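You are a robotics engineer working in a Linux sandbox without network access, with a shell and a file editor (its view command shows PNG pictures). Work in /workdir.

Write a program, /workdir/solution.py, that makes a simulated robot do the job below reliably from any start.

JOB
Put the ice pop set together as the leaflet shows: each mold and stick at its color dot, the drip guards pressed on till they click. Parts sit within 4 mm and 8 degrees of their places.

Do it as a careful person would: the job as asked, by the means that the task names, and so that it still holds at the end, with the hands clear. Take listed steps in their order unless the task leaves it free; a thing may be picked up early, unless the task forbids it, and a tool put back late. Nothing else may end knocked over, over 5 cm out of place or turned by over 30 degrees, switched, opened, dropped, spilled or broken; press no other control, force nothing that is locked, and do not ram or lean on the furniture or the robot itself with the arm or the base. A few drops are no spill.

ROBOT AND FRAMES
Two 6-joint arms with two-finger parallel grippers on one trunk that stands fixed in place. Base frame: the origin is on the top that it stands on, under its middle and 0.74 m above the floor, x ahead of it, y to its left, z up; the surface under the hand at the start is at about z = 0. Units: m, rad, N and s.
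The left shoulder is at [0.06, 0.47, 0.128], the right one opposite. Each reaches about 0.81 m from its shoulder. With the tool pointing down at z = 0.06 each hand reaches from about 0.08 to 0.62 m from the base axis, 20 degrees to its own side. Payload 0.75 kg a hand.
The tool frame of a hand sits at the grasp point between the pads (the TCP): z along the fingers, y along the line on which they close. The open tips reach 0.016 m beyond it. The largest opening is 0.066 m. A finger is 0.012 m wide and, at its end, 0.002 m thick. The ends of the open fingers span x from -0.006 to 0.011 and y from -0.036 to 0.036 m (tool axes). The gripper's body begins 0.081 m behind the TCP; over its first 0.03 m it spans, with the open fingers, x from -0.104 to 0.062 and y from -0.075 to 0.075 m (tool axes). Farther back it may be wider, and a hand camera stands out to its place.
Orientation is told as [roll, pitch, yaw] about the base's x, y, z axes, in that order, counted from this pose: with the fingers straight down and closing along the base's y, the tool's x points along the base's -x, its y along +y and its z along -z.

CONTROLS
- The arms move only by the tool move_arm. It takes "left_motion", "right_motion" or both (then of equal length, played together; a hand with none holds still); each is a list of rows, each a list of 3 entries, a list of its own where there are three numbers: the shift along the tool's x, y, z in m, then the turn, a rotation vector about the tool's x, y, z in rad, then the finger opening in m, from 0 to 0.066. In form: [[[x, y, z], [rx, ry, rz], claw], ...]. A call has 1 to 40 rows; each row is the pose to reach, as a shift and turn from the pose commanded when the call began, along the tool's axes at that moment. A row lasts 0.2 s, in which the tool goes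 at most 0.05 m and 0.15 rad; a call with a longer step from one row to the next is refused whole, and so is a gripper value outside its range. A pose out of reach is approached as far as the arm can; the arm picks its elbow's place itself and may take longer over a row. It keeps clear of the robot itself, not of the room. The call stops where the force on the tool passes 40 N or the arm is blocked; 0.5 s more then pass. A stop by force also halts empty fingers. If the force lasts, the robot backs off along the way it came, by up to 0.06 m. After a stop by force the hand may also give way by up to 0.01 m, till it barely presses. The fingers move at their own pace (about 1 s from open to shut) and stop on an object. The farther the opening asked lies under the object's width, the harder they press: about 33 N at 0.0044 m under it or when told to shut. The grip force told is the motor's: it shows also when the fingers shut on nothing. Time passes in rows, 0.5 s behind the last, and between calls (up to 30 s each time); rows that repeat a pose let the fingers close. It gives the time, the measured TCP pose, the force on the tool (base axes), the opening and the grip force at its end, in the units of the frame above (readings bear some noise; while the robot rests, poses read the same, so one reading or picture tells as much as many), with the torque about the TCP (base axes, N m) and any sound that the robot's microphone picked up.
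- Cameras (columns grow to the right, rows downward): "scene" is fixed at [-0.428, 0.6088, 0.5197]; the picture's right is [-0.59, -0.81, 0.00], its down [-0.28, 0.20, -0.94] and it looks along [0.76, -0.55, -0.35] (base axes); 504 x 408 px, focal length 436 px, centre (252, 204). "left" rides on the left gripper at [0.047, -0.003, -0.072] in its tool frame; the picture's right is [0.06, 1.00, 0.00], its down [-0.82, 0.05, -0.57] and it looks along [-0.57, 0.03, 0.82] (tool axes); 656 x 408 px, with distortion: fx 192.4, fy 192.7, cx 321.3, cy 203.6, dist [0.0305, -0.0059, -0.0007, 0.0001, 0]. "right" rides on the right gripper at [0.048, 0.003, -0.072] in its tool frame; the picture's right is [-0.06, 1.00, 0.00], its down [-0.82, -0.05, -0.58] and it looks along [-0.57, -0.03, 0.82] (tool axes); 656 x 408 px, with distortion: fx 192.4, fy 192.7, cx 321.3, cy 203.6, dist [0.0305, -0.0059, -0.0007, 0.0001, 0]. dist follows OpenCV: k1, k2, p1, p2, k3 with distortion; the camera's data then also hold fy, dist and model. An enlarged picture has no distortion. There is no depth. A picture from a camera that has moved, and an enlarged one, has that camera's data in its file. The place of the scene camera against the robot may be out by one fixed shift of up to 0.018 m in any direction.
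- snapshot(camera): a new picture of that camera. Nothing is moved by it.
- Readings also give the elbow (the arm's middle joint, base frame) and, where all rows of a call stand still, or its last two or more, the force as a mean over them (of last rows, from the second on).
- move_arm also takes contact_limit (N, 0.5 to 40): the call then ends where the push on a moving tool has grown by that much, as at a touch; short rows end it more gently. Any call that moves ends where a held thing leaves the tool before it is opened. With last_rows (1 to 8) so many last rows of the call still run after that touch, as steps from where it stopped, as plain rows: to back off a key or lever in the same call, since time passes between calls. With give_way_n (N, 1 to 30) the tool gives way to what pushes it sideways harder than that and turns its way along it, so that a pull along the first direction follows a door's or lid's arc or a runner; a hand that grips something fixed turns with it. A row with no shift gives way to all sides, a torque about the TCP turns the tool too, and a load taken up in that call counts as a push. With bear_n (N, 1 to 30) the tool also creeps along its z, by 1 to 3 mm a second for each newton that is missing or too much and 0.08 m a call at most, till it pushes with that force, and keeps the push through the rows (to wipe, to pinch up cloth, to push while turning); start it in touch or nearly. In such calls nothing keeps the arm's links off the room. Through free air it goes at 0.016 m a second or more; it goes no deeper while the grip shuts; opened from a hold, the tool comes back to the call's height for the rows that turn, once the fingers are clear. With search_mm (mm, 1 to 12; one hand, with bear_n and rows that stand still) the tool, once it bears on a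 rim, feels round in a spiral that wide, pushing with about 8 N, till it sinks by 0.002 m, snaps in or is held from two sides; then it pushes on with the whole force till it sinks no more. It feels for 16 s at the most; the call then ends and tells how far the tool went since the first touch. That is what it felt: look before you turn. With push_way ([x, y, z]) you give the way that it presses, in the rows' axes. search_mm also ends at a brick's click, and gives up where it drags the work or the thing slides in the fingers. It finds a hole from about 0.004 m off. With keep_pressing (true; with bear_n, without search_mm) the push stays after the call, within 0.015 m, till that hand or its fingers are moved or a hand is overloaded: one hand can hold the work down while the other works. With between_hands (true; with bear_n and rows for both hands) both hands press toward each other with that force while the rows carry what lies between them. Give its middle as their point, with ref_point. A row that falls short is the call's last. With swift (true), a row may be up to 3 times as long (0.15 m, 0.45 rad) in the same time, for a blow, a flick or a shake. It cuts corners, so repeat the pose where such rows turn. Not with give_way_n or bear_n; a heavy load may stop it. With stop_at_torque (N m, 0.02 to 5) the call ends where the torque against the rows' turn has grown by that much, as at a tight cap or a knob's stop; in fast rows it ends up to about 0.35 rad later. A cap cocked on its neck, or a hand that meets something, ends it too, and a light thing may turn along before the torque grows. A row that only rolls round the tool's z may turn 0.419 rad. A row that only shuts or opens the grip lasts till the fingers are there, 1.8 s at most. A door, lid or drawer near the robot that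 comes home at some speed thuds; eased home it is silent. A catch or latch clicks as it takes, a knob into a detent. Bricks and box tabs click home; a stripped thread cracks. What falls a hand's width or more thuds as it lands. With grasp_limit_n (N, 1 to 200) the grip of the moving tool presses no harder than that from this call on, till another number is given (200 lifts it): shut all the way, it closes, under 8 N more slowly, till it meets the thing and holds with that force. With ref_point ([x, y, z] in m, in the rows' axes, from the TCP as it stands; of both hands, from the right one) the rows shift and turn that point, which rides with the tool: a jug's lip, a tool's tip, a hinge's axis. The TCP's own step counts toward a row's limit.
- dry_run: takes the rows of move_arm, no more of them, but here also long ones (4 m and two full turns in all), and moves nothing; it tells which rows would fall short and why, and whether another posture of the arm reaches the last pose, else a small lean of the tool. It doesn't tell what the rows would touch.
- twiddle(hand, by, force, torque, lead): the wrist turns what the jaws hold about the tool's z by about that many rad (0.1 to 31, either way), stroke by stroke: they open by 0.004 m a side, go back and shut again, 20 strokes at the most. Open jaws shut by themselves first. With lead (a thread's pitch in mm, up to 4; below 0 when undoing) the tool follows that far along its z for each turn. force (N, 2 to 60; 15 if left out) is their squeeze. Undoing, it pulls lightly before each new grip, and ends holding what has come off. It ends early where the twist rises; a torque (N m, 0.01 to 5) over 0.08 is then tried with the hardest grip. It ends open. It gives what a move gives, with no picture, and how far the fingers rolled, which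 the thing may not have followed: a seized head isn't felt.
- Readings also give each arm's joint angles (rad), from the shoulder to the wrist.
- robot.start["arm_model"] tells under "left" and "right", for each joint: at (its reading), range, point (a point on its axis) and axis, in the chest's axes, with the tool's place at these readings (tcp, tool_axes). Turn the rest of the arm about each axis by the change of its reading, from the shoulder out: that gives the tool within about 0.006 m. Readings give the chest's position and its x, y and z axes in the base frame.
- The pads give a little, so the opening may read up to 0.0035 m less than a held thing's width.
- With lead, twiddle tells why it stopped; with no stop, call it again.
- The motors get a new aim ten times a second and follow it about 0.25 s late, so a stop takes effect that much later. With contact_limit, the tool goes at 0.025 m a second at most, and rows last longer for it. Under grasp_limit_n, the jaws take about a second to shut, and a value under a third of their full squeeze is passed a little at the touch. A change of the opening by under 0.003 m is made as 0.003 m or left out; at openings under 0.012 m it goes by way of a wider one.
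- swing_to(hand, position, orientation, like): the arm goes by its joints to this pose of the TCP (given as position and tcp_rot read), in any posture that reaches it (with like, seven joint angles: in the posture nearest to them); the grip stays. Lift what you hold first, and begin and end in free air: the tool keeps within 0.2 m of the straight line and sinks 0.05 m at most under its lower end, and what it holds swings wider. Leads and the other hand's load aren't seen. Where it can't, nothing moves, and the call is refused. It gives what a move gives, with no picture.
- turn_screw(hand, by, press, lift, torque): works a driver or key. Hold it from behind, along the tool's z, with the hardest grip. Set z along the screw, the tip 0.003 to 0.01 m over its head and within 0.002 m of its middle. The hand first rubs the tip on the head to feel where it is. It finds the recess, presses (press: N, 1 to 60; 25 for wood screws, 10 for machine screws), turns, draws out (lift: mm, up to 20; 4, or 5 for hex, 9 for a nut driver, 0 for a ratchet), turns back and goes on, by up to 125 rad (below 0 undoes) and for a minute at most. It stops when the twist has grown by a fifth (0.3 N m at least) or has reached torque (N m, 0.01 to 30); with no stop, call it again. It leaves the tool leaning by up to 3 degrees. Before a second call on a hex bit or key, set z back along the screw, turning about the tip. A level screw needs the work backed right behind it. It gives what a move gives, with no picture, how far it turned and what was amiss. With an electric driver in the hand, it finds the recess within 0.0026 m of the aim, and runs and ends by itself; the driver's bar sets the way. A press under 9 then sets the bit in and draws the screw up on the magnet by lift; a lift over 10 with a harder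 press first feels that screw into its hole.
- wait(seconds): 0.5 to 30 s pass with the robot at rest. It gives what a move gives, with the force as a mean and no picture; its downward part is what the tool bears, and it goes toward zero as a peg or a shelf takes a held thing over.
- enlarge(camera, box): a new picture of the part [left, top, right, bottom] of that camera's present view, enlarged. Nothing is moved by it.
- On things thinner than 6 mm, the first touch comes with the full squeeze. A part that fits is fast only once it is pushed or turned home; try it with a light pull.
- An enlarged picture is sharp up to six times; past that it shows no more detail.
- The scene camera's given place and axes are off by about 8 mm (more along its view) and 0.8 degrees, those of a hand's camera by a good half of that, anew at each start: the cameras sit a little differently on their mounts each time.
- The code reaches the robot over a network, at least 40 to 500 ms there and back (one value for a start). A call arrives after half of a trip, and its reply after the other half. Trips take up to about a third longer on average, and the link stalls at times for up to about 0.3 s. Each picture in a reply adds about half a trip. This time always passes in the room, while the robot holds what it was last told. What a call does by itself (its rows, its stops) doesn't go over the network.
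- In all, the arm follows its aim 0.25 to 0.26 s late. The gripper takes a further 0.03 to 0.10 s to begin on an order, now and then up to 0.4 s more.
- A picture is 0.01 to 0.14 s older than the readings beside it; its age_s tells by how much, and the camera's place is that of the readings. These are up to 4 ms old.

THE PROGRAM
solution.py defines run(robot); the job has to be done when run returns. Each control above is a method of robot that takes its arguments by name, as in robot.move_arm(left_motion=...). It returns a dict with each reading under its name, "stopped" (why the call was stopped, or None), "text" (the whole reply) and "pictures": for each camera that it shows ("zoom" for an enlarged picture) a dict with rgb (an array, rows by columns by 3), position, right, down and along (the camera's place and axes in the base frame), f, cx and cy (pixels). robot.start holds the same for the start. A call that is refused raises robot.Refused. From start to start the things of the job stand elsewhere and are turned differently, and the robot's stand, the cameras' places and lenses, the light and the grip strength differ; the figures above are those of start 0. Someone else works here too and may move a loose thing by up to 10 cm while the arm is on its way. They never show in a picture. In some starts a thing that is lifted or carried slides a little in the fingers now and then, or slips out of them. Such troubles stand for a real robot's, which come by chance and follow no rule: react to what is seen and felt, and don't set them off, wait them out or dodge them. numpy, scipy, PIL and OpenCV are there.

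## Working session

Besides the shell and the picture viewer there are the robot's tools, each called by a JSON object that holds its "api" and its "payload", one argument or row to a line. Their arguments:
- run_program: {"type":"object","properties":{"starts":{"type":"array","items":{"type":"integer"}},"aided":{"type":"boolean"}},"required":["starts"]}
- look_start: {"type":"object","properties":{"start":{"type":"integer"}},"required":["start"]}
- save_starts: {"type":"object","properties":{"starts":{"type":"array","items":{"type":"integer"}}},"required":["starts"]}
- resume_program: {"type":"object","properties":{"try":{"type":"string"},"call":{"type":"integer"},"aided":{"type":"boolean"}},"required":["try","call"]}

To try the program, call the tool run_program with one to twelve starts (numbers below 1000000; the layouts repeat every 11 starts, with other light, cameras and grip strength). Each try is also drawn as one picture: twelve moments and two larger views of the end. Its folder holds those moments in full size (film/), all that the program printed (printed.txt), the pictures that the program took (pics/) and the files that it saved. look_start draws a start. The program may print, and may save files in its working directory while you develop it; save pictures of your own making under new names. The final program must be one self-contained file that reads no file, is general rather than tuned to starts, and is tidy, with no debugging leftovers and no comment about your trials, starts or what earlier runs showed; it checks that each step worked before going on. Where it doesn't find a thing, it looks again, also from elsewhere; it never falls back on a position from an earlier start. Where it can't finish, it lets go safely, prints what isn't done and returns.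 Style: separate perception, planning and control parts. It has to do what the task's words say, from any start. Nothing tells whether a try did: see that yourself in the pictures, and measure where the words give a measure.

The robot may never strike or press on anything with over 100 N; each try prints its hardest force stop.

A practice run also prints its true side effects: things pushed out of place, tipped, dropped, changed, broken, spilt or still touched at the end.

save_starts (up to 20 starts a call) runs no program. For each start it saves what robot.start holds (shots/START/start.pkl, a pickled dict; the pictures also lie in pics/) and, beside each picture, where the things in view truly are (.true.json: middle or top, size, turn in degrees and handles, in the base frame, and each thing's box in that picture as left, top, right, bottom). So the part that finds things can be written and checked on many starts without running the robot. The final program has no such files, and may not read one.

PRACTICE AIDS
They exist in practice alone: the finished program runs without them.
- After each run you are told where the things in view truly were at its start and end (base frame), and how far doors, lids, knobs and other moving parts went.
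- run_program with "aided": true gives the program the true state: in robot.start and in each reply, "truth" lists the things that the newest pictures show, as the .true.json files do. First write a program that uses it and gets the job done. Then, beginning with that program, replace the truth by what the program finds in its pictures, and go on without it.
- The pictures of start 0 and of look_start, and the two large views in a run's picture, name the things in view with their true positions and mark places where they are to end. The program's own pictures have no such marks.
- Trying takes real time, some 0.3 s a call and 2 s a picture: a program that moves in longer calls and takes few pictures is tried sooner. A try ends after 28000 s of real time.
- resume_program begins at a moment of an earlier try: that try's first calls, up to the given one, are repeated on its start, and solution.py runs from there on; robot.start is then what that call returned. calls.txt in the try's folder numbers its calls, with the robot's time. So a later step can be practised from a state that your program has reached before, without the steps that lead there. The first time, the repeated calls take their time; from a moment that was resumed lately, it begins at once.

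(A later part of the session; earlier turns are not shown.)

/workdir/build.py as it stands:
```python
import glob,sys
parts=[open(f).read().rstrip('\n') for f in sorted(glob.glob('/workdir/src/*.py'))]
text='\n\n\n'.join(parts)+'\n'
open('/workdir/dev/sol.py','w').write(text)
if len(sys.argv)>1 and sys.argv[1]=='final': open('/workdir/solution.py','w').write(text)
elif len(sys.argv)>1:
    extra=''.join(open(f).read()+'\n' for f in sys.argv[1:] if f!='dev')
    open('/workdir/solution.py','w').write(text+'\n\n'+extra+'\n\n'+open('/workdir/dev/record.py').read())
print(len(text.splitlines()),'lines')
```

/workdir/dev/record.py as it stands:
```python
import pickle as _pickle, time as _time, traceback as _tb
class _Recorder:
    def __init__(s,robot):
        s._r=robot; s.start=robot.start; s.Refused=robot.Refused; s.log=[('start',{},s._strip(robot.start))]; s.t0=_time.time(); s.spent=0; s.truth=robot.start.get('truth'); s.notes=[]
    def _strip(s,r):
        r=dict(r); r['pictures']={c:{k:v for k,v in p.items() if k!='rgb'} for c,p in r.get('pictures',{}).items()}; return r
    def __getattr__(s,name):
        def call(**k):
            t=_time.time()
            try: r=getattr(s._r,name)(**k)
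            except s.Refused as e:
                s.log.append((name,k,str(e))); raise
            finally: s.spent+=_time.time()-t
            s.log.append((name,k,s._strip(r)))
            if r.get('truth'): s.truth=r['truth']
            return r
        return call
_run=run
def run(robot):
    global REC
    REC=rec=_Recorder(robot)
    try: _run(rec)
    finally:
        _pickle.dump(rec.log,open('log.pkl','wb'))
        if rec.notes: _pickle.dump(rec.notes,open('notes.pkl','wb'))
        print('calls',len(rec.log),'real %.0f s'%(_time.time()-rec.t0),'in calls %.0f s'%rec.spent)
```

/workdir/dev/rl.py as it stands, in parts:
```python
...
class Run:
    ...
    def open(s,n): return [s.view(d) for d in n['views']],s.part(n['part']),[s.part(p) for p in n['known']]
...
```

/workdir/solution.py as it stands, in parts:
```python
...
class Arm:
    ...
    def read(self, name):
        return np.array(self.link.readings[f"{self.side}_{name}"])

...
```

```bash
cd /workdir; cat src/j_job.py
```

```text
# ---------------------------------------------------------------------------------------------------------------------
# The job
# ---------------------------------------------------------------------------------------------------------------------


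class Scout:
    """Takes the cameras round to map the table, to calibrate the arms and to find the parts."""

    def __init__(self, arms):
        self.arms, self.scene, self.planner = arms, arms.scene, arms.planner
        self.views = []  # those since something last moved
        self.map_views, self.samples, self.mapping, self.focus, self.lost = [], {}, True, None, {}

    def look(self, arm, box=NEAR_BOX):
        view = arm.look(box)
        self.views.append(view)
        if self.mapping:
            self.map_views.append(view)
        if box == WIDE_BOX:
            self.samples[arm.side] = view
        return view

    def chart(self, finger_margin=1.5 * MM):
        """Draws the map anew, with the colours and the cameras' places as they are now known."""
        for arm in self.arms:
            arm.calibration.palette = Palette([view for view in self.map_views if view.calibration is arm.calibration])
        for view in self.map_views:
            view.update(finger_margin)
        self.scene.ground = Ground(self.map_views, self.scene.first_seen)

    def choose_homes(self):
        for arm in self.arms:
            self.planner.homes[arm.side] = home_posture(Surroundings(arm.calibration, [], self.scene.ground, arm.record))

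    def map_table(self):
        for arm in self.arms:
            self.look(arm, WIDE_BOX)
        self.chart(5 * MM)
        self.choose_homes()
        for _ in self.survey(list(self.views)):
            self.chart(5 * MM)

    def by_nearness(self, point):
        return sorted(self.arms, key=lambda arm: (self.arms.holds(arm), length(SHOULDER[arm.side] - point)))

    def survey(self, views):
        """Adds wide views to these till they cover the table; yields after each."""
        for arm in self.arms if self.focus is None else self.by_nearness(self.focus):
            for _ in range(12):
                around = self.planner.surroundings(arm.side)
                if not self.arms.go_to_any(arm, survey_postures(around, arm.joints(), self.samples[arm.side], views, self.focus)):
                    break
                views.append(self.look(arm, WIDE_BOX))
                yield

    def calibrate(self):
        """Calibrates both arms on views of the stand, and reads its dots."""
        stand, sightings = self.scene.stand, []
        self.scene.first_seen = [Part(STAND, WHITE, stand.pose)]
        self.chart(5 * MM)
        for arm in self.by_nearness(self.views[-1].camera[:3, 3]):
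            postures = calibration_postures(self.planner.surroundings(arm.side), stand.pose, 7)
            while postures:
                postures.sort(key=lambda posture: -np.abs(posture - arm.joints()).max())
                if not self.arms.go_to_any(arm, postures.pop()[None]):
                    continue
                view = self.look(arm)
                view.update(5 * MM)
                fit = sight_stand(view, stand.pose)
                if fit.quality < 0.8:
                    fit = max(fit, seek_stand(view, CELLS[length(CELLS - stand.pose[:3, 3]) < 0.1]), key=lambda fit: fit.quality)
                if fit.quality > 0.68:
                    sightings.append(Sighting(view, fit))
                    pose = calibrate([each.calibration for each in self.arms], sightings)
                    stand.pose = stand.pose if pose is None else pose
            if sum(sighting.view.calibration is arm.calibration and sighting.misfit < 6 for sighting in sightings) < 4:
                arm.calibration.adopt(np.zeros(18))
                self.lose(stand)
                raise Trouble("the views of the stand do not agree")
        self.scene.first_seen = [Part(STAND, WHITE, stand.pose)]
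        self.chart()
        self.choose_homes()
        self.scene.dots = read_dots(stand.pose, [sighting.view for sighting in sightings])

    def close_views(self, spot, count):
        """So many close views of a spot from different sides, recent ones as far as there are any."""
        views = []
        for view in self.views[::-1]:
            ray = view.camera[:3, 3] - spot
            shown = view.locate(spot + rounded_outline(0.035, 0.035, 0.035, 0, 2))[2].all() and length(ray) < 0.3
            if shown and all(unit(ray) @ unit(other.camera[:3, 3] - spot) < np.cos(22 * DEG) for other in views):
                views.append(view)
        for arm in self.by_nearness(spot):
            while len(views) < count:
                if not self.arms.go_to_any(arm, inspection_postures(self.planner.surroundings(arm.side), arm.joints(), spot, views)):
                    break
                views.append(self.look(arm))
        return views[:max(count, 3)]

    def examine(self, shape, colour, spot):
        """The pose of such a part at a spot, if close views show one."""
        finder = fit = None
        for count, least in ((2, 1.6), (3, 1.53), (4, 1.43)):
            views = self.close_views(spot, count)
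            if finder is None or views != finder.views:
                finder = Finder(shape, colour, views, self.scene.parts)
                spots = finder.spots(self.scene.supports(shape, spot, 0.08))
                if not spots:
                    break
                spot = spots[0]
                fit = finder.identify(self.scene.supports(shape), spot, [fit.pose] if fit else [])
            if fit.score < 1.15 or fit.agreement < 0.35:
                break
            if fit.score > least and fit.quality > 0.6 and fit.support > 60 and not finder.clashes(fit.pose[None])[0]:
                return fit.pose
        return None

    def find_stand(self):
        """Looks for the stand in the views so far, then from close by, then in a new survey."""
        def seek(spot, views):
            outline = spot + rounded_outline(0.1, 0.1, 0.1, 0)
            views = sorted(views, key=lambda view: length(view.camera[:3, 3] - spot) - view.locate(outline)[2].mean())
            return max((seek_stand(view, self.scene.supports(STAND, spot, 0.1)) for view in views[:2]),
                       key=lambda fit: fit.quality, default=Fit(None))

        if not self.views:
            list(self.survey([]))
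        doubtful = []
        for spot in Finder(STAND, WHITE, self.views).spots(self.scene.supports(STAND))[:10]:
            fit = seek(spot, self.views)
            if fit.quality > 0.72 and fit.support > 150:
                return self.scene.add(Part(STAND, WHITE, fit.pose))
            doubtful.append((fit.quality * min(fit.support / 150, 1), spot))
        for _, spot in sorted(doubtful, key=lambda entry: -entry[0])[:4]:
            fit = seek(spot, self.close_views(spot, 2))
            if fit.quality > 0.66 and fit.support > 150:
                return self.scene.add(Part(STAND, WHITE, fit.pose))
        self.views = []
        raise Trouble("the stand is nowhere to be seen")

    def find(self, shape, colour, rounds=2):
        """Looks for a part where it was lost, in the recent views and then, round after round, all over the table."""
        if (shape, colour) in self.lost and self.take_in(shape, colour, self.lost.pop((shape, colour))):
            return True
        for round_ in range(rounds + 1):
            if round_:
                self.views = []
            tried = []
            for _ in self.survey([]) if round_ else [None] * bool(self.views):
                for spot in Finder(shape, colour, self.views, self.scene.parts).spots(self.scene.supports(shape))[:3]:
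                    if all(length(spot - other) > 0.02 for other in tried):
                        tried.append(spot)
                        if self.take_in(shape, colour, spot):
                            return True
        return False

    def take_in(self, shape, colour, spot):
        pose = self.examine(shape, colour, spot)
        if pose is not None:
            self.scene.add(Part(shape, colour, pose))
            self.scene.first_seen.append(Part(shape, colour, pose))
        return pose is not None

    def take_stock(self, shapes, rounds):
        """Finds the missing parts of these shapes."""
        missing = [(shape, colour) for shape in shapes for colour in self.scene.missing(shape)]
        if any([self.find(shape, colour, rounds) for shape, colour in missing]):
            self.scene.ground = Ground(self.map_views, self.scene.first_seen)

    def lose(self, part):
        """Forgets a part that is not where it was thought to be, and all views that may show it there."""
        self.scene.forget(part)
        self.views, self.focus = [], part.pose[:3, 3]
        self.lost[part.shape, part.colour] = self.focus

    def track(self, part, view, held):
        """Tells whether a part is there in a view, and refines its pose if enough of it shows."""
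        fit = refit(part, view, [other for other in self.scene.others(part) if other.shape is not STAND] + list(held))
        settled = part.shape is GUARD and part.slot in self.scene.clicked
        there = fit.quality > max(0.45 if settled else 0.55, 0.85 - 0.5 * fit.filled)
        if there and (fit.support > 42 or not part.fixed):
            self.scene.move(part, fit.pose)
        return there

    def confirm(self, part, view, held=()):
        """Refines the pose of a part, and first of the stand if that bears it; if the part is not there, that is trouble."""
        suspect = part if part.slot is None or self.track(self.scene.stand, view, held) else self.scene.stand
        if not self.track(part, view, held):
            self.lose(suspect)
            raise Trouble(f"the {describe(suspect.shape, suspect.colour)} is not where it was")


class Worker:
    """Picks parts up, sets them down and presses guards home."""

    def __init__(self, arms, scout):
        self.arms, self.scout, self.scene, self.planner = arms, scout, arms.scene, arms.planner

    def pick(self, transfer):
        arm, part = self.arms.by_side[transfer.side], transfer.part
        planned = part.pose
        self.arms.go(arm, arm.calibration.joints(planned @ transfer.grasp @ shift(z=-APPROACH)), opening_for(transfer.width))
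        self.scout.confirm(part, arm.look())
        cost = self.planner.pick_costs(arm.side, part, part.pose[None], transfer.width, transfer.grasp[None], 0.0)
        if not sits(part.pose, planned, 5 * MM, 7 * DEG) or np.isinf(cost).all():
            return
        self.scout.views, self.scout.mapping = [], False
        try:
            self.reach_in(arm, part.pose @ transfer.grasp)
            if not 0.7 * transfer.width < arm.read("opening") < transfer.width + 0.003:
                raise Trouble(f"the fingers missed the {describe(part.shape, part.colour)}")
        except Trouble:
            self.let_go(arm, opening_for(transfer.width))
            self.scout.lose(part)
            raise
        self.scene.forget(part)
        self.arms.carried, transfer.grasp = transfer, centred(invert(part.pose) @ arm.tool(), transfer.grasp)
        arm.glide(shift(z=STEPS[part.shape].lift) @ arm.tool(), step=0.005)
        self.check_hold()

    def draw_out(self, mold, side, hook, draw):
        """Hooks a finger into the mouth of a lying mold and draws it sideways along the table."""
        arm, planned = self.arms.by_side[side], mold.pose
        self.arms.go(arm, arm.calibration.joints(planned @ hook @ shift(z=-APPROACH)))
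        self.scout.confirm(mold, arm.look())
        if not sits(mold.pose, planned, 5 * MM, 7 * DEG):
            return
        self.scout.mapping = False
        try:
            self.reach_in(arm, mold.pose @ hook)
            arm.glide(arm.tool() @ draw, step=0.004, free=False)
        finally:
            self.scout.lose(mold)
            self.let_go(arm, PRESS_OPENING)

    @staticmethod
    def reach_in(arm, tool):
        """Takes the tool along its fingers to a pose and shuts them."""
        for gap in (0.03, 0.008, 0.0):
            arm.glide(tool @ shift(z=-gap), free=gap > 0)
        arm.grip(0)

    def let_go(self, arm, opening):
        arm.grip(opening)
        arm.glide(arm.tool() @ shift(z=-APPROACH), onward=False)

    def check_hold(self):
        """Notices if the held part has slipped out."""
        transfer = self.arms.carried
        arm = self.arms.by_side[transfer.side]
        if arm.read("opening") < 0.7 * transfer.width:
            self.arms.carried, self.scout.views, self.scout.focus = None, [], arm.tool()[:3, 3]
            raise Trouble(f"the {describe(transfer.part.shape, transfer.part.colour)} slipped out")

    def measure_hold(self, arm, lowered=False):
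        """Finds how the part sits in the hand; returns the view."""
        self.check_hold()
        transfer, view = self.arms.carried, arm.look()
        part, tool = transfer.part, arm.calibration.tool(view.joints)
        part.pose = tool @ invert(transfer.grasp)
        fit = fit_in_hand(view, part, tool @ PAD, self.scene.parts if lowered else self.scene.others(self.scene.stand), lowered)
        if fit.quality < 0.5:
            raise Trouble(f"the {describe(part.shape, part.colour)} does not show well in the hand")
        part.pose, transfer.grasp = fit.pose, invert(fit.pose) @ tool
        return view

    def check_place(self, place, view, part):
        if place.base:
            return self.scout.confirm(place.base, view, [part])
        ring = place.pose[:3, 3] * (1, 1, 0) + np.vstack([rounded_outline(r, r, r, 0) for r in (0.02, 0.04)])
        if (labels_at(view, unexplained(view, [part]), ring) >= RED).sum() > 2:
            self.scene.ground.bare[length(CELLS - place.pose[:3, 3]) < 0.08] = 0
            self.arms.carried.rest = None
            raise Trouble("the place on the table is taken")

    def unload(self):
        """Brings the held part to its place; if that keeps failing, to a rest on the table."""
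        transfer = self.arms.carried
        transfer.attempts += 1
        surplus = transfer.attempts - STEPS[transfer.part.shape].tries
        place = self.planner.place_for(transfer, seat_allowed=surplus <= 0)
        if place is None or surplus > 3:
            self.give_up_part()
        else:
            self.put(place)

    def line_up(self, arm, place, planned):
        """Brings the held part just over a place; tells whether that went with the hand about as planned."""
        transfer = self.arms.carried
        part, foot = transfer.part, shift(z=-transfer.part.shape.half[Z])
        for attempt in itertools.count():
            tool, miss = place.pose @ transfer.grasp, (invert(place.pose) @ part.pose @ foot)[:2, 3]
            if not sits(tool, planned, 8 * MM, 6 * DEG):
                return False
            if attempt and (place.base is None or length(miss / STEPS[part.shape].leeway) < 1):
                return True
            if attempt == 3:
                raise Trouble(f"the {describe(part.shape, part.colour)} is not in line")
            arm.line_up(shift(z=place.depth) @ tool, (invert(transfer.grasp) @ foot)[:3, 3])
            view = self.measure_hold(arm)
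            if place.base:
                self.scout.confirm(place.base, view, [part])

    def put(self, place):
        transfer = self.arms.carried
        arm, part, planned = self.arms.by_side[transfer.side], transfer.part, place.pose @ transfer.grasp
        self.arms.go(arm, arm.calibration.joints(lookout(part.shape, place.depth, planned)))
        self.check_place(place, self.measure_hold(arm), part)
        self.scout.views = []
        try:
            if not self.line_up(arm, place, planned):
                return
            arm.lower(place.pose @ transfer.grasp, place.depth)
            self.measure_hold(arm, lowered=True)
            if not sits(part.pose, place.pose, min(place.depth / 2, 6 * MM) or 6 * MM, 7 * DEG):
                raise Trouble(f"the {describe(part.shape, part.colour)} does not sit right")
            self.arms.carried = None
        finally:
            rise = planned[Z, 3] + place.depth + HOVER - arm.tool()[Z, 3]
            if self.arms.carried and rise > 0:
                arm.glide(shift(z=rise) @ arm.tool(), step=0.005)
        part.pose = shift(z=place.pose[Z, 3] - place.drop - part.pose[Z, 3]) @ part.pose
        self.scene.add(part)
        self.scene.clicked -= {transfer.slot} if part.shape is GUARD and place.base else set()
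        self.let_go(arm, opening_for(transfer.width))
        self.scout.confirm(part, arm.look())

    def press(self, slot, handy):
        guard = self.scene.seated(GUARD, slot)
        plan = self.planner.press(guard, handy)
        if plan is None:
            raise Trouble("no hand can press the guard")
        arm, touch = self.arms.by_side[plan[0]], plan[1]
        self.arms.go(arm, arm.calibration.joints(shift(z=APPROACH) @ guard.pose @ touch), PRESS_OPENING)
        self.scout.confirm(guard, arm.look())
        try:
            for gap in (0.014, 0.004, -0.0005):
                arm.glide(shift(z=gap) @ guard.pose @ touch, free=gap > 0)
            if not arm.press(PRESS_FORCE):
                raise Trouble("the guard did not click")
            self.scene.clicked.add(slot)
        finally:
            arm.glide(shift(z=APPROACH) @ guard.pose @ touch, onward=False)

    def give_up_part(self):
        """Lowers what is held onto the nearest bare place and lets go of it."""
        transfer = self.arms.carried
        arm = self.arms.by_side[transfer.side]
        tool, load = arm.tool(), Part(transfer.part.shape, WHITE, invert(transfer.grasp)).spheres()
        height = lowest_point(tool, np.vstack([load, hand_spheres(transfer.width)]))
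        for spot in self.scene.free_spots(tool[:3, 3], 8):
            low = shift(*(spot[:2] - tool[:2, 3]), -height) @ tool
            if joint_room(arm.calibration.joints(shift(z=np.array([0, 0.05])) @ low)).min() > 0.05:
                self.arms.go(arm, arm.calibration.joints(shift(z=0.05) @ low))
                arm.glide(low, free=False)
                self.arms.carried, self.scout.views, self.scout.focus = None, [], spot
                self.scout.lost[transfer.part.shape, transfer.part.colour] = spot
                return self.let_go(arm, opening_for(transfer.width))
        raise Trouble("there is no place to set the part down")


PRESS_FORCE = 35.0


def describe(shape, colour):
    return f"{COLOUR_NAMES[colour]} {shape.name}" if colour in COLOUR_NAMES else shape.name


class Job:
    """Goes through the leaflet's steps, always on from what is known to be done."""
    MOST_MOVES, MOST_TROUBLES = 140, 18

    def __init__(self, robot):
        self.arms = Arms(robot)
        self.scene, self.planner = self.arms.scene, self.arms.planner
        self.scout = Scout(self.arms)
        self.worker = Worker(self.arms, self.scout)
        self.mapped, self.checked, self.handy = False, False, SIDES[0]
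        self.presses, self.draws, self.dead_ends, self.most_done = [0] * 4, 0, 0, 0

    def unfinished(self, shape):
        return [slot for slot in range(4) if not self.scene.seated(shape, slot)]

    def advance(self):
        """Does the next thing; tells whether there is any point in going on."""
        scene = self.scene
        if not self.mapped:
            self.scout.map_table()
            self.mapped = True
        if scene.stand is None:
            self.scout.find_stand()
        if not scene.dots:
            self.scout.calibrate()
        if self.scout.mapping:
            self.scout.take_stock((MOLD, STICK, GUARD), rounds=0)
        if self.arms.carried:
            self.scout.take_stock(list(STEPS)[:list(STEPS).index(self.arms.carried.part.shape)], rounds=0)
            self.worker.unload()
            return True
        for slot in range(4):
            if scene.seated(GUARD, slot) and slot not in scene.clicked and self.presses[slot] < 3:
                self.presses[slot] += 1
                self.worker.press(slot, self.handy)
                return True
        for shape in STEPS:
            if self.unfinished(shape):
                self.checked = False
                return self.fetch(shape)
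        self.checked, checked = True, self.checked
        if not checked:
            self.check_set()
        return not checked

    def fetch(self, shape):
        """Picks up the next part of a shape; tells whether there is any point in going on."""
        self.scout.take_stock([shape], rounds=2)
        if not self.unfinished(shape) or shape is MOLD and self.free_a_mold():
            return True
        transfer = self.planner.next_transfer(shape)
        if transfer is None:
            self.dead_ends += 1
            for part in [part for part in self.scene.parts if part.shape is shape and not part.fixed]:
                self.scout.lose(part)
            for arm in self.arms:
                arm.record.unreached.clear()
            return self.dead_ends < 4
        self.handy = transfer.side
        self.worker.pick(transfer)
        return True

    def free_a_mold(self):
        """Draws out a mold that lies where it cannot be gripped; tells whether there was one."""
        for part in self.scene.parts:
            plan = part.shape is MOLD and self.draws < 4 and self.planner.draw_out(part)
            if plan:
                self.draws += 1
                self.worker.draw_out(part, *plan)
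                return True
        return False

    def check_set(self):
        """Looks the finished set over."""
        view = self.scout.close_views(self.scene.stand.pose[:3, 3] + (0, 0, 0.09), 1)[0]
        for part in [self.scene.stand] + [part for part in self.scene.parts if part.shape is STICK]:
            if view.locate(place_points(part.pose, part.shape.corners))[2].mean() > 0.9:
                self.scout.confirm(part, view)

    def assemble(self):
        for _ in range(self.MOST_MOVES):
            done = sum(part.fixed for part in self.scene.parts) + len(self.scene.clicked)
            if done > self.most_done:
                self.most_done, self.planner.troubles = done, 0
            try:
                if self.arms.carried:
                    self.arms.by_side[self.arms.carried.side].grip(0)
                    self.worker.check_hold()
                if self.planner.troubles >= self.MOST_TROUBLES or not self.advance():
                    break
            except Trouble as trouble:
                print(f"Trouble: {trouble}.")
                self.planner.troubles += 1

    def withdraw(self):
        """Sets down what is still held and takes both hands clear."""
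        steps = [self.worker.give_up_part] if self.arms.carried else []
        for step in steps + [lambda arm=arm: self.arms.park(arm) for arm in self.arms if self.planner.homes]:
            try:
                step()
            except Trouble as trouble:
                print(f"Trouble: {trouble}.")

    def shortfalls(self):
        if self.scene.stand is None or not self.scene.dots:
            return ["the stand was not found"]
        names = [COLOUR_NAMES[colour] for colour in self.scene.dots]
        return ([f"no {shape.name} sits at the {names[slot]} dot" for shape in STEPS for slot in self.unfinished(shape)]
                + [f"no click was heard at the {names[slot]} dot" for slot in range(4) if slot not in self.scene.clicked])


def run(robot):
    job = Job(robot)
    job.assemble()
    job.withdraw()
    shortfalls = job.shortfalls()
    print(f"Not done: {'; '.join(shortfalls)}." if shortfalls else "The ice pop set is put together.")
```

```bash
cd /workdir; python build.py final; python -c "import ast;ast.parse(open('solution.py').read())"; grep -nE "truth|open\(|pickle|debug|trial|start[0-9]|TODO|import " solution.py; tail -12 solution.py; python -m pyflakes solution.py 2>&1 | head; cp solution.py final_028.py
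```

```text
2328 lines
6:import itertools
7:from copy import copy
8:from dataclasses import dataclass, field, replace
10:import cv2
11:import numpy as np
12:from scipy import ndimage
13:from scipy.spatial import ConvexHull
14:from scipy.spatial.transform import Rotation
            return ["the stand was not found"]
        names = [COLOUR_NAMES[colour] for colour in self.scene.dots]
        return ([f"no {shape.name} sits at the {names[slot]} dot" for shape in STEPS for slot in self.unfinished(shape)]
                + [f"no click was heard at the {names[slot]} dot" for slot in range(4) if slot not in self.scene.clicked])


def run(robot):
    job = Job(robot)
    job.assemble()
    job.withdraw()
    shortfalls = job.shortfalls()
    print(f"Not done: {'; '.join(shortfalls)}." if shortfalls else "The ice pop set is put together.")
python3.13: No module named pyflakes
```

{"api": "run_program", "payload": {
  "starts": [46,47,48,49,50,51,52,53,54,55,56,57],
  "aided": false
}}

```text
start 46: the program ran to its end; ended at 935 s after 453 calls; force stops 0; side effects: none; picture: runs/028_start46/film.png
truly, at the start (base frame, m): ice pop stand middle [0.212, -0.047, 0.009], turned 18.0 degrees; ice pop mold middle [0.402, 0.286, 0.053], turned -115.0 degrees; ice pop stick middle [0.367, -0.316, 0.064], turned -92.0 degrees; ice pop mold middle [0.257, 0.151, 0.053], turned -86.0 degrees; ice pop stick middle [0.362, -0.442, 0.064], turned -92.0 degrees; ice pop mold middle [0.361, 0.069, 0.012], turned -91.0 degrees; ice pop stick middle [0.37, -0.254, 0.064], turned -92.0 degrees; ice pop mold middle [0.301, 0.271, 0.053], turned -178.0 degrees; ice pop stick middle [0.365, -0.38, 0.064], turned -92.0 degrees; drip guard middle [0.305,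 -0.218, 0.015], turned -174.0 degrees; drip guard middle [0.262, -0.313, 0.017], turned -92.0 degrees; drip guard middle [0.217, -0.388, 0.017], turned 167.0 degrees; drip guard middle [0.23, -0.47, 0.015], turned -121.0 degrees; stick board middle [0.311, -0.346, 0.022], turned -92.0 degrees; mold board middle [0.305, 0.197, 0.012], turned -86.0 degrees; leaflet middle [0.576, -0.462, 0.133], turned -87.0 degrees
truly, at the end (base frame, m): ice pop stand middle [0.212, -0.047, 0.009], turned 18.0 degrees; ice pop mold middle [0.121, -0.067, 0.049], turned -162.0 degrees; ice pop stick middle [0.122, -0.067, 0.085], turned 18.0 degrees; ice pop mold middle [0.181, -0.048, 0.049], turned 18.0 degrees; ice pop stick middle [0.181, -0.048, 0.085], turned 19.0 degrees; ice pop mold middle [0.24, -0.03, 0.049], turned -162.0 degrees; ice pop stick middle [0.239, -0.03, 0.085], turned 18.0 degrees; ice pop mold middle [0.299, -0.011, 0.049], turned 18.0 degrees; ice pop stick middle [0.298, -0.011, 0.085], turned 18.0 degrees; drip guard middle [0.24, -0.03, 0.096], turned -163.0 degrees; drip guard middle [0.299, -0.011, 0.096], turned 18.0 degrees; drip guard middle [0.181, -0.048, 0.096], turned 18.0 degrees; drip guard middle [0.121, -0.067, 0.096], turned -162.0 degrees; stick board middle [0.311, -0.346, 0.022], turned -92.0 degrees; leaflet middle [0.576, -0.462, 0.133], turned -87.0 degrees; mold board middle [0.305, 0.197, 0.012], turned -86.0 degrees
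The ice pop set is put together.

start 47: the program ran to its end; ended at 1001 s after 437 calls; force stops 0; side effects: none; picture: runs/028_start47/film.png
truly, at the start (base frame, m): ice pop stand middle [0.226, -0.001, 0.009], turned -164.0 degrees; ice pop mold middle [0.352, 0.292, 0.053], turned -90.0 degrees; ice pop stick middle [0.357, -0.245, 0.064], turned -82.0 degrees; ice pop mold middle [0.203, 0.2, 0.053], turned 169.0 degrees; ice pop stick middle [0.374, -0.37, 0.064], turned -82.0 degrees; ice pop mold middle [0.401, 0.183, 0.053], turned 142.0 degrees; ice pop stick middle [0.348, -0.184, 0.064], turned -82.0 degrees; ice pop mold middle [0.285, 0.332, 0.053], turned 71.0 degrees; ice pop stick middle [0.366, -0.309, 0.064], turned -82.0 degrees; drip guard middle [0.244, -0.2, 0.017], turned -82.0 degrees; drip guard middle [0.253, -0.261, 0.017], turned -82.0 degrees; drip guard middle [0.262, -0.322, 0.017], turned -82.0 degrees; drip guard middle [0.211, -0.407, 0.012], turned -166.0 degrees; stick board middle [0.307, -0.285, 0.022], turned -82.0 degrees; mold board middle [0.3, 0.25, 0.012], turned -90.0 degrees; leaflet middle [0.566, -0.409, 0.133], turned -94.0 degrees
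truly, at the end (base frame, m): ice pop stand middle [0.226, -0.003, 0.009], turned -164.0 degrees; ice pop mold middle [0.317, 0.015, 0.049], turned -164.0 degrees; ice pop stick middle [0.317, 0.015, 0.085], turned 16.0 degrees; ice pop mold middle [0.258, -0.002, 0.049], turned 16.0 degrees; ice pop stick middle [0.258, -0.002, 0.085], turned 16.0 degrees; ice pop mold middle [0.198, -0.019, 0.049], turned 16.0 degrees; ice pop stick middle [0.199, -0.019, 0.085], turned -164.0 degrees; ice pop mold middle [0.139, -0.035, 0.049], turned 16.0 degrees; ice pop stick middle [0.139, -0.036, 0.085], turned 16.0 degrees; drip guard middle [0.198, -0.019, 0.096], turned 16.0 degrees; drip guard middle [0.317, 0.015, 0.096], turned 16.0 degrees; drip guard middle [0.258, -0.002, 0.096], turned -164.0 degrees; drip guard middle [0.139, -0.035, 0.096], turned 16.0 degrees; stick board middle [0.307, -0.284, 0.022], turned -82.0 degrees; mold board middle [0.3, 0.25, 0.012], turned -90.0 degrees; leaflet middle [0.566, -0.409, 0.133], turned -94.0 degrees
Trouble: the part does not go in.
The ice pop set is put together.

start 48: the program ran to its end; ended at 1062 s after 435 calls; force stops 0; side effects: none; picture: runs/028_start48/film.png
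truly, at the start (base frame, m): ice pop stand middle [0.269, -0.061, 0.009], turned 106.0 degrees; ice pop mold middle [0.273, 0.276, 0.053], turned -153.0 degrees; ice pop stick middle [0.35, -0.318, 0.064], turned -90.0 degrees; ice pop mold middle [0.238, 0.081, 0.026], turned 106.0 degrees; ice pop stick middle [0.35, -0.444, 0.064], turned -90.0 degrees; ice pop mold middle [0.344, 0.153, 0.053], turned -82.0 degrees; ice pop stick middle [0.35, -0.256, 0.064], turned -90.0 degrees; ice pop mold middle [0.192, 0.205, 0.053], turned -90.0 degrees; ice pop stick middle [0.35, -0.382, 0.064], turned -90.0 degrees; drip guard middle [0.245, -0.257, 0.017], turned -90.0 degrees; drip guard middle [0.245, -0.319, 0.017], turned -90.0 degrees; drip guard middle [0.234, -0.375, 0.017], turned 101.0 degrees; drip guard middle [0.245, -0.443, 0.017], turned -90.0 degrees; mold board middle [0.279, 0.221, 0.012], turned -76.0 degrees; stick board middle [0.295, -0.35, 0.022], turned -90.0 degrees; leaflet middle [0.57, -0.456, 0.133], turned -87.0 degrees
truly, at the end (base frame, m): ice pop stand middle [0.269, -0.061, 0.009], turned 106.0 degrees; ice pop mold middle [0.287, -0.153, 0.049], turned -74.0 degrees; ice pop stick middle [0.287, -0.153, 0.085], turned -75.0 degrees; ice pop mold middle [0.27, -0.093, 0.049], turned -73.0 degrees; ice pop stick middle [0.27, -0.093, 0.085], turned -73.0 degrees; ice pop mold middle [0.253, -0.033, 0.049], turned 106.0 degrees; ice pop stick middle [0.253, -0.034, 0.085], turned 106.0 degrees; ice pop mold middle [0.236, 0.025, 0.049], turned -74.0 degrees; ice pop stick middle [0.235, 0.025, 0.085], turned -74.0 degrees; drip guard middle [0.236, 0.025, 0.096], turned -74.0 degrees; drip guard middle [0.27, -0.093, 0.096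], turned -73.0 degrees; drip guard middle [0.253, -0.033, 0.096], turned 106.0 degrees; drip guard middle [0.287, -0.153, 0.096], turned -74.0 degrees; stick board middle [0.295, -0.349, 0.022], turned -90.0 degrees; mold board middle [0.279, 0.221, 0.012], turned -76.0 degrees; leaflet middle [0.57, -0.456, 0.133], turned -87.0 degrees
Trouble: the part does not go in.
Trouble: the drip guard is not where it was.
The ice pop set is put together.

start 49: the program ran to its end; ended at 980 s after 457 calls; force stops 0; side effects: none; picture: runs/028_start49/film.png
truly, at the start (base frame, m): ice pop stand middle [0.215, -0.132, 0.009], turned 178.0 degrees; ice pop mold middle [0.38, 0.284, 0.053], turned 110.0 degrees; ice pop stick middle [0.36, -0.311, 0.064], turned -90.0 degrees; ice pop mold middle [0.197, 0.13, 0.053], turned 179.0 degrees; ice pop stick middle [0.361, -0.438, 0.064], turned -90.0 degrees; ice pop mold middle [0.321, 0.042, 0.012], turned -86.0 degrees; ice pop stick middle [0.36, -0.249, 0.064], turned -90.0 degrees; ice pop mold middle [0.234, 0.208, 0.053], turned -104.0 degrees; ice pop stick middle [0.361, -0.376, 0.064], turned -90.0 degrees; drip guard middle [0.255, -0.251, 0.017], turned -90.0 degrees; drip guard middle [0.255, -0.313, 0.017], turned -90.0 degrees; drip guard middle [0.256, -0.375, 0.017], turned -90.0 degrees; drip guard middle [0.195, -0.466, 0.013], turned -3.0 degrees; mold board middle [0.3, 0.2, 0.012], turned -90.0 degrees; stick board middle [0.305, -0.344, 0.022], turned -90.0 degrees; leaflet middle [0.549, -0.417, 0.133], turned -95.0 degrees
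truly, at the end (base frame, m): ice pop stand middle [0.216, -0.131, 0.009], turned 178.0 degrees; ice pop mold middle [0.308, -0.144, 0.049], turned -2.0 degrees; ice pop stick middle [0.308, -0.144, 0.085], turned -1.0 degrees; ice pop mold middle [0.247, -0.141, 0.049], turned 177.0 degrees; ice pop stick middle [0.247, -0.141, 0.085], turned -4.0 degrees; ice pop mold middle [0.184, -0.138, 0.049], turned 178.0 degrees; ice pop stick middle [0.184, -0.138, 0.085], turned 178.0 degrees; ice pop mold middle [0.122, -0.136, 0.049], turned 178.0 degrees; ice pop stick middle [0.122, -0.136, 0.085], turned -3.0 degrees; drip guard middle [0.122, -0.136, 0.096], turned 177.0 degrees; drip guard middle [0.247, -0.141, 0.096], turned 177.0 degrees; drip guard middle [0.184, -0.138, 0.096], turned 178.0 degrees; drip guard middle [0.308, -0.144, 0.096], turned 178.0 degrees; stick board middle [0.305, -0.344, 0.022], turned -90.0 degrees; leaflet middle [0.549, -0.417, 0.133], turned -95.0 degrees; mold board middle [0.3, 0.2, 0.012], turned -90.0 degrees
The ice pop set is put together.

start 50: the program ran to its end; ended at 1169 s after 492 calls; force stops 0; side effects: none; picture: runs/028_start50/film.png
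truly, at the start (base frame, m): ice pop stand middle [0.098, -0.107, 0.009], turned -119.0 degrees; ice pop mold middle [-0.118, 0.321, 0.012], turned -56.0 degrees; ice pop stick middle [0.358, -0.19, 0.064], turned -49.0 degrees; ice pop mold middle [0.05, 0.048, 0.023], turned 46.0 degrees; ice pop stick middle [0.44, -0.286, 0.064], turned -49.0 degrees; ice pop mold middle [0.126, 0.137, 0.012], turned -24.0 degrees; ice pop stick middle [0.318, -0.143, 0.064], turned -49.0 degrees; ice pop mold middle [-0.137, 0.127, 0.053], turned -44.0 degrees; ice pop stick middle [0.4, -0.239, 0.064], turned -49.0 degrees; drip guard middle [0.206, -0.225, 0.017], turned -169.0 degrees; drip guard middle [0.279, -0.259, 0.017], turned -49.0 degrees; drip guard middle [0.319, -0.306, 0.017], turned -49.0 degrees; drip guard middle [0.36, -0.353, 0.017], turned -49.0 degrees; stick board middle [0.337, -0.25, 0.022], turned -49.0 degrees; leaflet middle [0.549, -0.099, 0.133], turned -48.0 degrees
truly, at the end (base frame, m): ice pop stand middle [0.096, -0.106, 0.009], turned -119.0 degrees; ice pop mold middle [0.148, -0.029, 0.049], turned 60.0 degrees; ice pop stick middle [0.148, -0.029, 0.085], turned -119.0 degrees; ice pop mold middle [0.118, -0.083, 0.049], turned -120.0 degrees; ice pop stick middle [0.118, -0.083, 0.085], turned -119.0 degrees; ice pop mold middle [0.088, -0.137, 0.049], turned -119.0 degrees; ice pop stick middle [0.088, -0.137, 0.085], turned 61.0 degrees; ice pop mold middle [0.058, -0.192, 0.049], turned -119.0 degrees; ice pop stick middle [0.058, -0.192, 0.085], turned 61.0 degrees; drip guard middle [0.118, -0.083, 0.096], turned -119.0 degrees; drip guard middle [0.058, -0.192, 0.096], turned 61.0 degrees; drip guard middle [0.148, -0.029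, 0.096], turned 61.0 degrees; drip guard middle [0.088, -0.137, 0.096], turned 61.0 degrees; stick board middle [0.337, -0.25, 0.022], turned -49.0 degrees
Trouble: the right arm has no free way.
Trouble: the orange mold is not where it was.
Trouble: the part does not go in.
The ice pop set is put together.

start 51: the program ran to its end; ended at 987 s after 443 calls; force stops 0; side effects: none; picture: runs/028_start51/film.png
truly, at the start (base frame, m): ice pop stand middle [0.214, -0.045, 0.009], turned 88.0 degrees; ice pop mold middle [0.268, 0.36, 0.012], turned -58.0 degrees; ice pop stick middle [0.362, -0.308, 0.064], turned -94.0 degrees; ice pop mold middle [0.246, 0.204, 0.053], turned 65.0 degrees; ice pop stick middle [0.354, -0.434, 0.064], turned -94.0 degrees; ice pop mold middle [0.356, 0.124, 0.053], turned 98.0 degrees; ice pop stick middle [0.366, -0.246, 0.064], turned -94.0 degrees; ice pop mold middle [0.207, 0.27, 0.053], turned -45.0 degrees; ice pop stick middle [0.358, -0.372, 0.064], turned -94.0 degrees; drip guard middle [0.261, -0.24, 0.017], turned -94.0 degrees; drip guard middle [0.223, -0.31, 0.017], turned -89.0 degrees; drip guard middle [0.193, -0.378, 0.014], turned -35.0 degrees; drip guard middle [0.283, -0.448, 0.017], turned -86.0 degrees; stick board middle [0.305, -0.336, 0.022], turned -94.0 degrees; mold board middle [0.3, 0.2, 0.012], turned -90.0 degrees; leaflet middle [0.573, -0.399, 0.133], turned -90.0 degrees
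truly, at the end (base frame, m): ice pop stand middle [0.213, -0.042, 0.009], turned 88.0 degrees; ice pop mold middle [0.203, -0.134, 0.049], turned -92.0 degrees; ice pop stick middle [0.203, -0.134, 0.085], turned -91.0 degrees; ice pop mold middle [0.204, -0.073, 0.049], turned 88.0 degrees; ice pop stick middle [0.204, -0.073, 0.085], turned -91.0 degrees; ice pop mold middle [0.206, -0.011, 0.049], turned 88.0 degrees; ice pop stick middle [0.206, -0.011, 0.085], turned -92.0 degrees; ice pop mold middle [0.208, 0.051, 0.049], turned -91.0 degrees; ice pop stick middle [0.207, 0.052, 0.085], turned -91.0 degrees; drip guard middle [0.206, -0.011, 0.096], turned 88.0 degrees; drip guard middle [0.208, 0.051, 0.096], turned -91.0 degrees; drip guard middle [0.203, -0.134, 0.096], turned 89.0 degrees; drip guard middle [0.204, -0.073, 0.096], turned 89.0 degrees; stick board middle [0.305, -0.336, 0.022], turned -94.0 degrees; leaflet middle [0.573, -0.399, 0.133], turned -90.0 degrees; mold board middle [0.3, 0.2, 0.012], turned -90.0 degrees
The ice pop set is put together.

start 52: the program ran to its end; ended at 975 s after 447 calls; force stops 0; side effects: none; picture: runs/028_start52/film.png
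truly, at the start (base frame, m): ice pop stand middle [0.225, -0.063, 0.009], turned -2.0 degrees; ice pop mold middle [0.401, 0.336, 0.012], turned 71.0 degrees; ice pop stick middle [0.348, -0.313, 0.064], turned -86.0 degrees; ice pop mold middle [0.204, 0.142, 0.053], turned 62.0 degrees; ice pop stick middle [0.358, -0.439, 0.064], turned -86.0 degrees; ice pop mold middle [0.346, 0.037, 0.023], turned -14.0 degrees; ice pop stick middle [0.344, -0.251, 0.064], turned -86.0 degrees; ice pop mold middle [0.268, 0.29, 0.053], turned -97.0 degrees; ice pop stick middle [0.353, -0.377, 0.064], turned -86.0 degrees; drip guard middle [0.288, -0.217, 0.012], turned 95.0 degrees; drip guard middle [0.244, -0.322, 0.017], turned -86.0 degrees; drip guard middle [0.248, -0.383, 0.017], turned -86.0 degrees; drip guard middle [0.222, -0.45, 0.017], turned 74.0 degrees; leaflet middle [0.546, -0.445, 0.133], turned -92.0 degrees; stick board middle [0.296, -0.349, 0.022], turned -86.0 degrees; mold board middle [0.315, 0.203, 0.012], turned -97.0 degrees
truly, at the end (base frame, m): ice pop stand middle [0.226, -0.058, 0.009], turned -3.0 degrees; ice pop mold middle [0.133, -0.046, 0.049], turned -3.0 degrees; ice pop stick middle [0.133, -0.046, 0.085], turned 177.0 degrees; ice pop mold middle [0.195, -0.049, 0.049], turned 177.0 degrees; ice pop stick middle [0.195, -0.049, 0.085], turned -2.0 degrees; ice pop mold middle [0.257, -0.052, 0.049], turned 177.0 degrees; ice pop stick middle [0.257, -0.052, 0.085], turned 177.0 degrees; ice pop mold middle [0.319, -0.055, 0.049], turned 177.0 degrees; ice pop stick middle [0.319, -0.056, 0.085], turned -3.0 degrees; drip guard middle [0.195, -0.049, 0.096], turned 178.0 degrees; drip guard middle [0.319, -0.055, 0.096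], turned 177.0 degrees; drip guard middle [0.257, -0.052, 0.096], turned 177.0 degrees; drip guard middle [0.133, -0.046, 0.096], turned 177.0 degrees; stick board middle [0.296, -0.35, 0.022], turned -86.0 degrees; leaflet middle [0.546, -0.445, 0.133], turned -92.0 degrees; mold board middle [0.315, 0.203, 0.012], turned -97.0 degrees
Trouble: the drip guard is not where it was.
Trouble: the green stick is not where it was.
Trouble: the part does not go in.
The ice pop set is put together.

start 53: the program ran to its end; ended at 1059 s after 525 calls; force stops 0; side effects: none; picture: runs/028_start53/film.png
truly, at the start (base frame, m): ice pop stand middle [0.216, -0.114, 0.009], turned 162.0 degrees; ice pop mold middle [0.477, 0.217, 0.023], turned -84.0 degrees; ice pop stick middle [0.355, -0.32, 0.064], turned -94.0 degrees; ice pop mold middle [0.25, 0.117, 0.053], turned -89.0 degrees; ice pop stick middle [0.347, -0.446, 0.064], turned -94.0 degrees; ice pop mold middle [0.358, 0.046, 0.012], turned 86.0 degrees; ice pop stick middle [0.359, -0.258, 0.064], turned -94.0 degrees; ice pop mold middle [0.301, 0.362, 0.023], turned -3.0 degrees; ice pop stick middle [0.351, -0.384, 0.064], turned -94.0 degrees; drip guard middle [0.194, -0.25, 0.014], turned 91.0 degrees; drip guard middle [0.25, -0.314, 0.017], turned -94.0 degrees; drip guard middle [0.223, -0.38, 0.017], turned -86.0 degrees; drip guard middle [0.24, -0.463, 0.017], turned -11.0 degrees; leaflet middle [0.546, -0.428, 0.133], turned -92.0 degrees; stick board middle [0.298, -0.348, 0.022], turned -94.0 degrees; mold board middle [0.3, 0.2, 0.012], turned -90.0 degrees
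truly, at the end (base frame, m): ice pop stand middle [0.216, -0.113, 0.009], turned 163.0 degrees; ice pop mold middle [0.302, -0.149, 0.049], turned 163.0 degrees; ice pop stick middle [0.302, -0.148, 0.085], turned -16.0 degrees; ice pop mold middle [0.243, -0.129, 0.049], turned -17.0 degrees; ice pop stick middle [0.243, -0.129, 0.085], turned -18.0 degrees; ice pop mold middle [0.184, -0.111, 0.049], turned -17.0 degrees; ice pop stick middle [0.183, -0.111, 0.085], turned -17.0 degrees; ice pop mold middle [0.125, -0.093, 0.049], turned 162.0 degrees; ice pop stick middle [0.124, -0.093, 0.085], turned -18.0 degrees; drip guard middle [0.243, -0.129, 0.096], turned 163.0 degrees; drip guard middle [0.302, -0.149, 0.096], turned 164.0 degrees; drip guard middle [0.125, -0.093, 0.096], turned -19.0 degrees; drip guard middle [0.184, -0.111, 0.096], turned -17.0 degrees; stick board middle [0.297, -0.349, 0.022], turned -94.0 degrees; leaflet middle [0.546, -0.428, 0.133], turned -92.0 degrees; mold board middle [0.3, 0.2, 0.012], turned -90.0 degrees
Trouble: the part does not go in.
Trouble: the part does not go in.
Trouble: the part does not go in.
Trouble: the part does not go in.
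The ice pop set is put together.

start 54: the program ran to its end; ended at 1052 s after 486 calls; force stops 0; side effects: none; picture: runs/028_start54/film.png
truly, at the start (base frame, m): ice pop stand middle [0.215, -0.088, 0.009], turned -143.0 degrees; ice pop mold middle [0.314, 0.271, 0.053], turned -85.0 degrees; ice pop stick middle [0.349, -0.328, 0.064], turned -90.0 degrees; ice pop mold middle [0.127, 0.19, 0.012], turned -10.0 degrees; ice pop stick middle [0.349, -0.455, 0.064], turned -90.0 degrees; ice pop mold middle [0.325, 0.043, 0.023], turned -138.0 degrees; ice pop stick middle [0.349, -0.266, 0.064], turned -90.0 degrees; ice pop mold middle [0.183, 0.345, 0.012], turned 101.0 degrees; ice pop stick middle [0.349, -0.393, 0.064], turned -90.0 degrees; drip guard middle [0.206, -0.253, 0.017], turned -90.0 degrees; drip guard middle [0.244, -0.329, 0.017], turned -90.0 degrees; drip guard middle [0.244, -0.391, 0.017], turned -90.0 degrees; drip guard middle [0.2, -0.463, 0.017], turned 109.0 degrees; leaflet middle [0.541, -0.405, 0.133], turned -83.0 degrees; stick board middle [0.294, -0.36, 0.022], turned -90.0 degrees; mold board middle [0.3, 0.2, 0.012], turned -90.0 degrees
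truly, at the end (base frame, m): ice pop stand middle [0.216, -0.087, 0.009], turned -144.0 degrees; ice pop mold middle [0.295, -0.038, 0.049], turned 36.0 degrees; ice pop stick middle [0.295, -0.038, 0.085], turned 35.0 degrees; ice pop mold middle [0.246, -0.075, 0.049], turned -144.0 degrees; ice pop stick middle [0.245, -0.075, 0.085], turned 36.0 degrees; ice pop mold middle [0.195, -0.111, 0.049], turned 36.0 degrees; ice pop stick middle [0.195, -0.111, 0.085], turned 36.0 degrees; ice pop mold middle [0.146, -0.148, 0.049], turned 37.0 degrees; ice pop stick middle [0.145, -0.148, 0.085], turned 36.0 degrees; drip guard middle [0.295, -0.038, 0.096], turned 36.0 degrees; drip guard middle [0.246, -0.075, 0.096], turned -144.0 degrees; drip guard middle [0.195, -0.111, 0.096], turned 36.0 degrees; drip guard middle [0.146, -0.148, 0.096], turned -143.0 degrees; stick board middle [0.294, -0.36, 0.022], turned -90.0 degrees; leaflet middle [0.541, -0.405, 0.133], turned -83.0 degrees; mold board middle [0.3, 0.2, 0.012], turned -90.0 degrees
The ice pop set is put together.

start 55: the program ran to its end; ended at 803 s after 340 calls; force stops 0; side effects: none; picture: runs/028_start55/film.png
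truly, at the start (base frame, m): ice pop stand middle [0.239, -0.045, 0.009], turned 107.0 degrees; ice pop mold middle [0.472, 0.3, 0.012], turned -170.0 degrees; ice pop stick middle [0.35, -0.318, 0.064], turned -90.0 degrees; ice pop mold middle [0.216, 0.189, 0.053], turned 94.0 degrees; ice pop stick middle [0.35, -0.444, 0.064], turned -90.0 degrees; ice pop mold middle [0.352, 0.158, 0.053], turned -90.0 degrees; ice pop stick middle [0.35, -0.256, 0.064], turned -90.0 degrees; ice pop mold middle [0.275, 0.279, 0.053], turned -139.0 degrees; ice pop stick middle [0.35, -0.382, 0.064], turned -90.0 degrees; drip guard middle [0.262, -0.239, 0.017], turned -179.0 degrees; drip guard middle [0.245, -0.319, 0.017], turned -90.0 degrees; drip guard middle [0.285, -0.392, 0.017], turned -124.0 degrees; drip guard middle [0.201, -0.481, 0.013], turned -109.0 degrees; stick board middle [0.295, -0.35, 0.022], turned -90.0 degrees; leaflet middle [0.554, -0.396, 0.133], turned -89.0 degrees; mold board middle [0.3, 0.2, 0.012], turned -90.0 degrees
truly, at the end (base frame, m): ice pop stand middle [0.239, -0.046, 0.009], turned 107.0 degrees; ice pop mold middle [0.258, -0.137, 0.049], turned -74.0 degrees; ice pop stick middle [0.35, -0.318, 0.064], turned -90.0 degrees; ice pop mold middle [0.24, -0.077, 0.049], turned 107.0 degrees; ice pop stick middle [0.35, -0.444, 0.064], turned -90.0 degrees; ice pop mold middle [0.222, -0.019, 0.049], turned -73.0 degrees; ice pop stick middle [0.35, -0.256, 0.064], turned -90.0 degrees; ice pop mold middle [0.204, 0.041, 0.049], turned 107.0 degrees; ice pop stick middle [0.35, -0.382, 0.064], turned -90.0 degrees; drip guard middle [0.258, -0.137, 0.096], turned 106.0 degrees; drip guard middle [0.204, 0.041, 0.096],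 turned -74.0 degrees; drip guard middle [0.222, -0.019, 0.096], turned -74.0 degrees; drip guard middle [0.286, -0.295, 0.017], turned 133.0 degrees; stick board middle [0.295, -0.35, 0.022], turned -90.0 degrees; leaflet middle [0.554, -0.396, 0.133], turned -89.0 degrees; mold board middle [0.3, 0.2, 0.012], turned -90.0 degrees
Trouble: the right arm stopped: stopped in row 10 (right hand): the held thing left the tool; the commanded pose is now the measured one.
Trouble: the drip guard slipped out.
Not done: no drip guard sits at the orange dot; no stick sits at the red dot; no stick sits at the orange dot; no stick sits at the green dot; no stick sits at the blue dot; no click was heard at the orange dot.

start 56: the program ran to its end; ended at 1103 s after 487 calls; force stops 0; side effects: none; picture: runs/028_start56/film.png
truly, at the start (base frame, m): ice pop stand middle [0.22, -0.049, 0.009], turned 155.0 degrees; ice pop mold middle [0.367, 0.343, 0.012], turned -92.0 degrees; ice pop stick middle [0.356, -0.316, 0.064], turned -91.0 degrees; ice pop mold middle [0.128, 0.093, 0.012], turned -162.0 degrees; ice pop stick middle [0.354, -0.442, 0.064], turned -91.0 degrees; ice pop mold middle [0.304, 0.122, 0.053], turned 87.0 degrees; ice pop stick middle [0.357, -0.254, 0.064], turned -91.0 degrees; ice pop mold middle [0.123, 0.218, 0.012], turned 12.0 degrees; ice pop stick middle [0.355, -0.38, 0.064], turned -91.0 degrees; drip guard middle [0.251, -0.253, 0.017], turned -91.0 degrees; drip guard middle [0.251, -0.315, 0.017], turned -91.0 degrees; drip guard middle [0.25, -0.377, 0.017], turned -91.0 degrees; drip guard middle [0.215, -0.46, 0.017], turned -65.0 degrees; stick board middle [0.3, -0.347, 0.022], turned -91.0 degrees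; leaflet middle [0.578, -0.444, 0.133], turned -89.0 degrees; mold board middle [0.295, 0.196, 0.012], turned -88.0 degrees
truly, at the end (base frame, m): ice pop stand middle [0.221, -0.048, 0.009], turned 155.0 degrees; ice pop mold middle [0.302, -0.095, 0.049], turned 155.0 degrees; ice pop stick middle [0.302, -0.095, 0.085], turned -25.0 degrees; ice pop mold middle [0.245, -0.069, 0.049], turned -25.0 degrees; ice pop stick middle [0.245, -0.069, 0.085], turned -26.0 degrees; ice pop mold middle [0.19, -0.042, 0.049], turned 155.0 degrees; ice pop stick middle [0.19, -0.042, 0.085], turned 155.0 degrees; ice pop mold middle [0.133, -0.015, 0.049], turned 155.0 degrees; ice pop stick middle [0.133, -0.015, 0.085], turned -24.0 degrees; drip guard middle [0.302, -0.095, 0.096], turned 155.0 degrees; drip guard middle [0.19, -0.042, 0.096], turned 155.0 degrees; drip guard middle [0.245, -0.069, 0.096], turned 154.0 degrees; drip guard middle [0.133, -0.015, 0.096], turned -25.0 degrees; stick board middle [0.3, -0.347, 0.022], turned -91.0 degrees; leaflet middle [0.578, -0.444, 0.133], turned -89.0 degrees; mold board middle [0.295, 0.196, 0.012], turned -88.0 degrees
The ice pop set is put together.

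start 57: the program ran to its end; ended at 1478 s after 565 calls; force stops 0; side effects: none; picture: runs/028_start57/film.png
truly, at the start (base frame, m): ice pop stand middle [0.212, -0.047, 0.009], turned 18.0 degrees; ice pop mold middle [0.402, 0.286, 0.053], turned -115.0 degrees; ice pop stick middle [0.367, -0.316, 0.064], turned -92.0 degrees; ice pop mold middle [0.257, 0.151, 0.053], turned -86.0 degrees; ice pop stick middle [0.362, -0.442, 0.064], turned -92.0 degrees; ice pop mold middle [0.361, 0.069, 0.012], turned -91.0 degrees; ice pop stick middle [0.37, -0.254, 0.064], turned -92.0 degrees; ice pop mold middle [0.301, 0.271, 0.053], turned -178.0 degrees; ice pop stick middle [0.365, -0.38, 0.064], turned -92.0 degrees; drip guard middle [0.305, -0.218, 0.015], turned -174.0 degrees; drip guard middle [0.262, -0.313, 0.017], turned -92.0 degrees; drip guard middle [0.217, -0.388, 0.017], turned 167.0 degrees; drip guard middle [0.23, -0.47, 0.015], turned -121.0 degrees; stick board middle [0.311, -0.346, 0.022], turned -92.0 degrees; leaflet middle [0.576, -0.462, 0.133], turned -87.0 degrees; mold board middle [0.305, 0.197, 0.012], turned -86.0 degrees
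truly, at the end (base frame, m): ice pop stand middle [0.212, -0.046, 0.009], turned 17.0 degrees; ice pop mold middle [0.121, -0.066, 0.049], turned -162.0 degrees; ice pop stick middle [0.121, -0.066, 0.085], turned 18.0 degrees; ice pop mold middle [0.18, -0.047, 0.049], turned 17.0 degrees; ice pop stick middle [0.179, -0.047, 0.085], turned 18.0 degrees; ice pop mold middle [0.239, -0.028, 0.049], turned 18.0 degrees; ice pop stick middle [0.239, -0.028, 0.085], turned 19.0 degrees; ice pop mold middle [0.298, -0.01, 0.049], turned -162.0 degrees; ice pop stick middle [0.298, -0.011, 0.085], turned 18.0 degrees; drip guard middle [0.239, -0.028, 0.096], turned 18.0 degrees; drip guard middle [0.298, -0.01, 0.096], turned 18.0 degrees; drip guard middle [0.18, -0.047, 0.096], turned -163.0 degrees; drip guard middle [0.121, -0.066, 0.096], turned 18.0 degrees; stick board middle [0.311, -0.346, 0.022], turned -93.0 degrees; leaflet middle [0.576, -0.462, 0.133], turned -87.0 degrees; mold board middle [0.305, 0.197, 0.012], turned -86.0 degrees
Trouble: the views of the stand do not agree.
Trouble: the part does not go in.
The ice pop set is put together.
```

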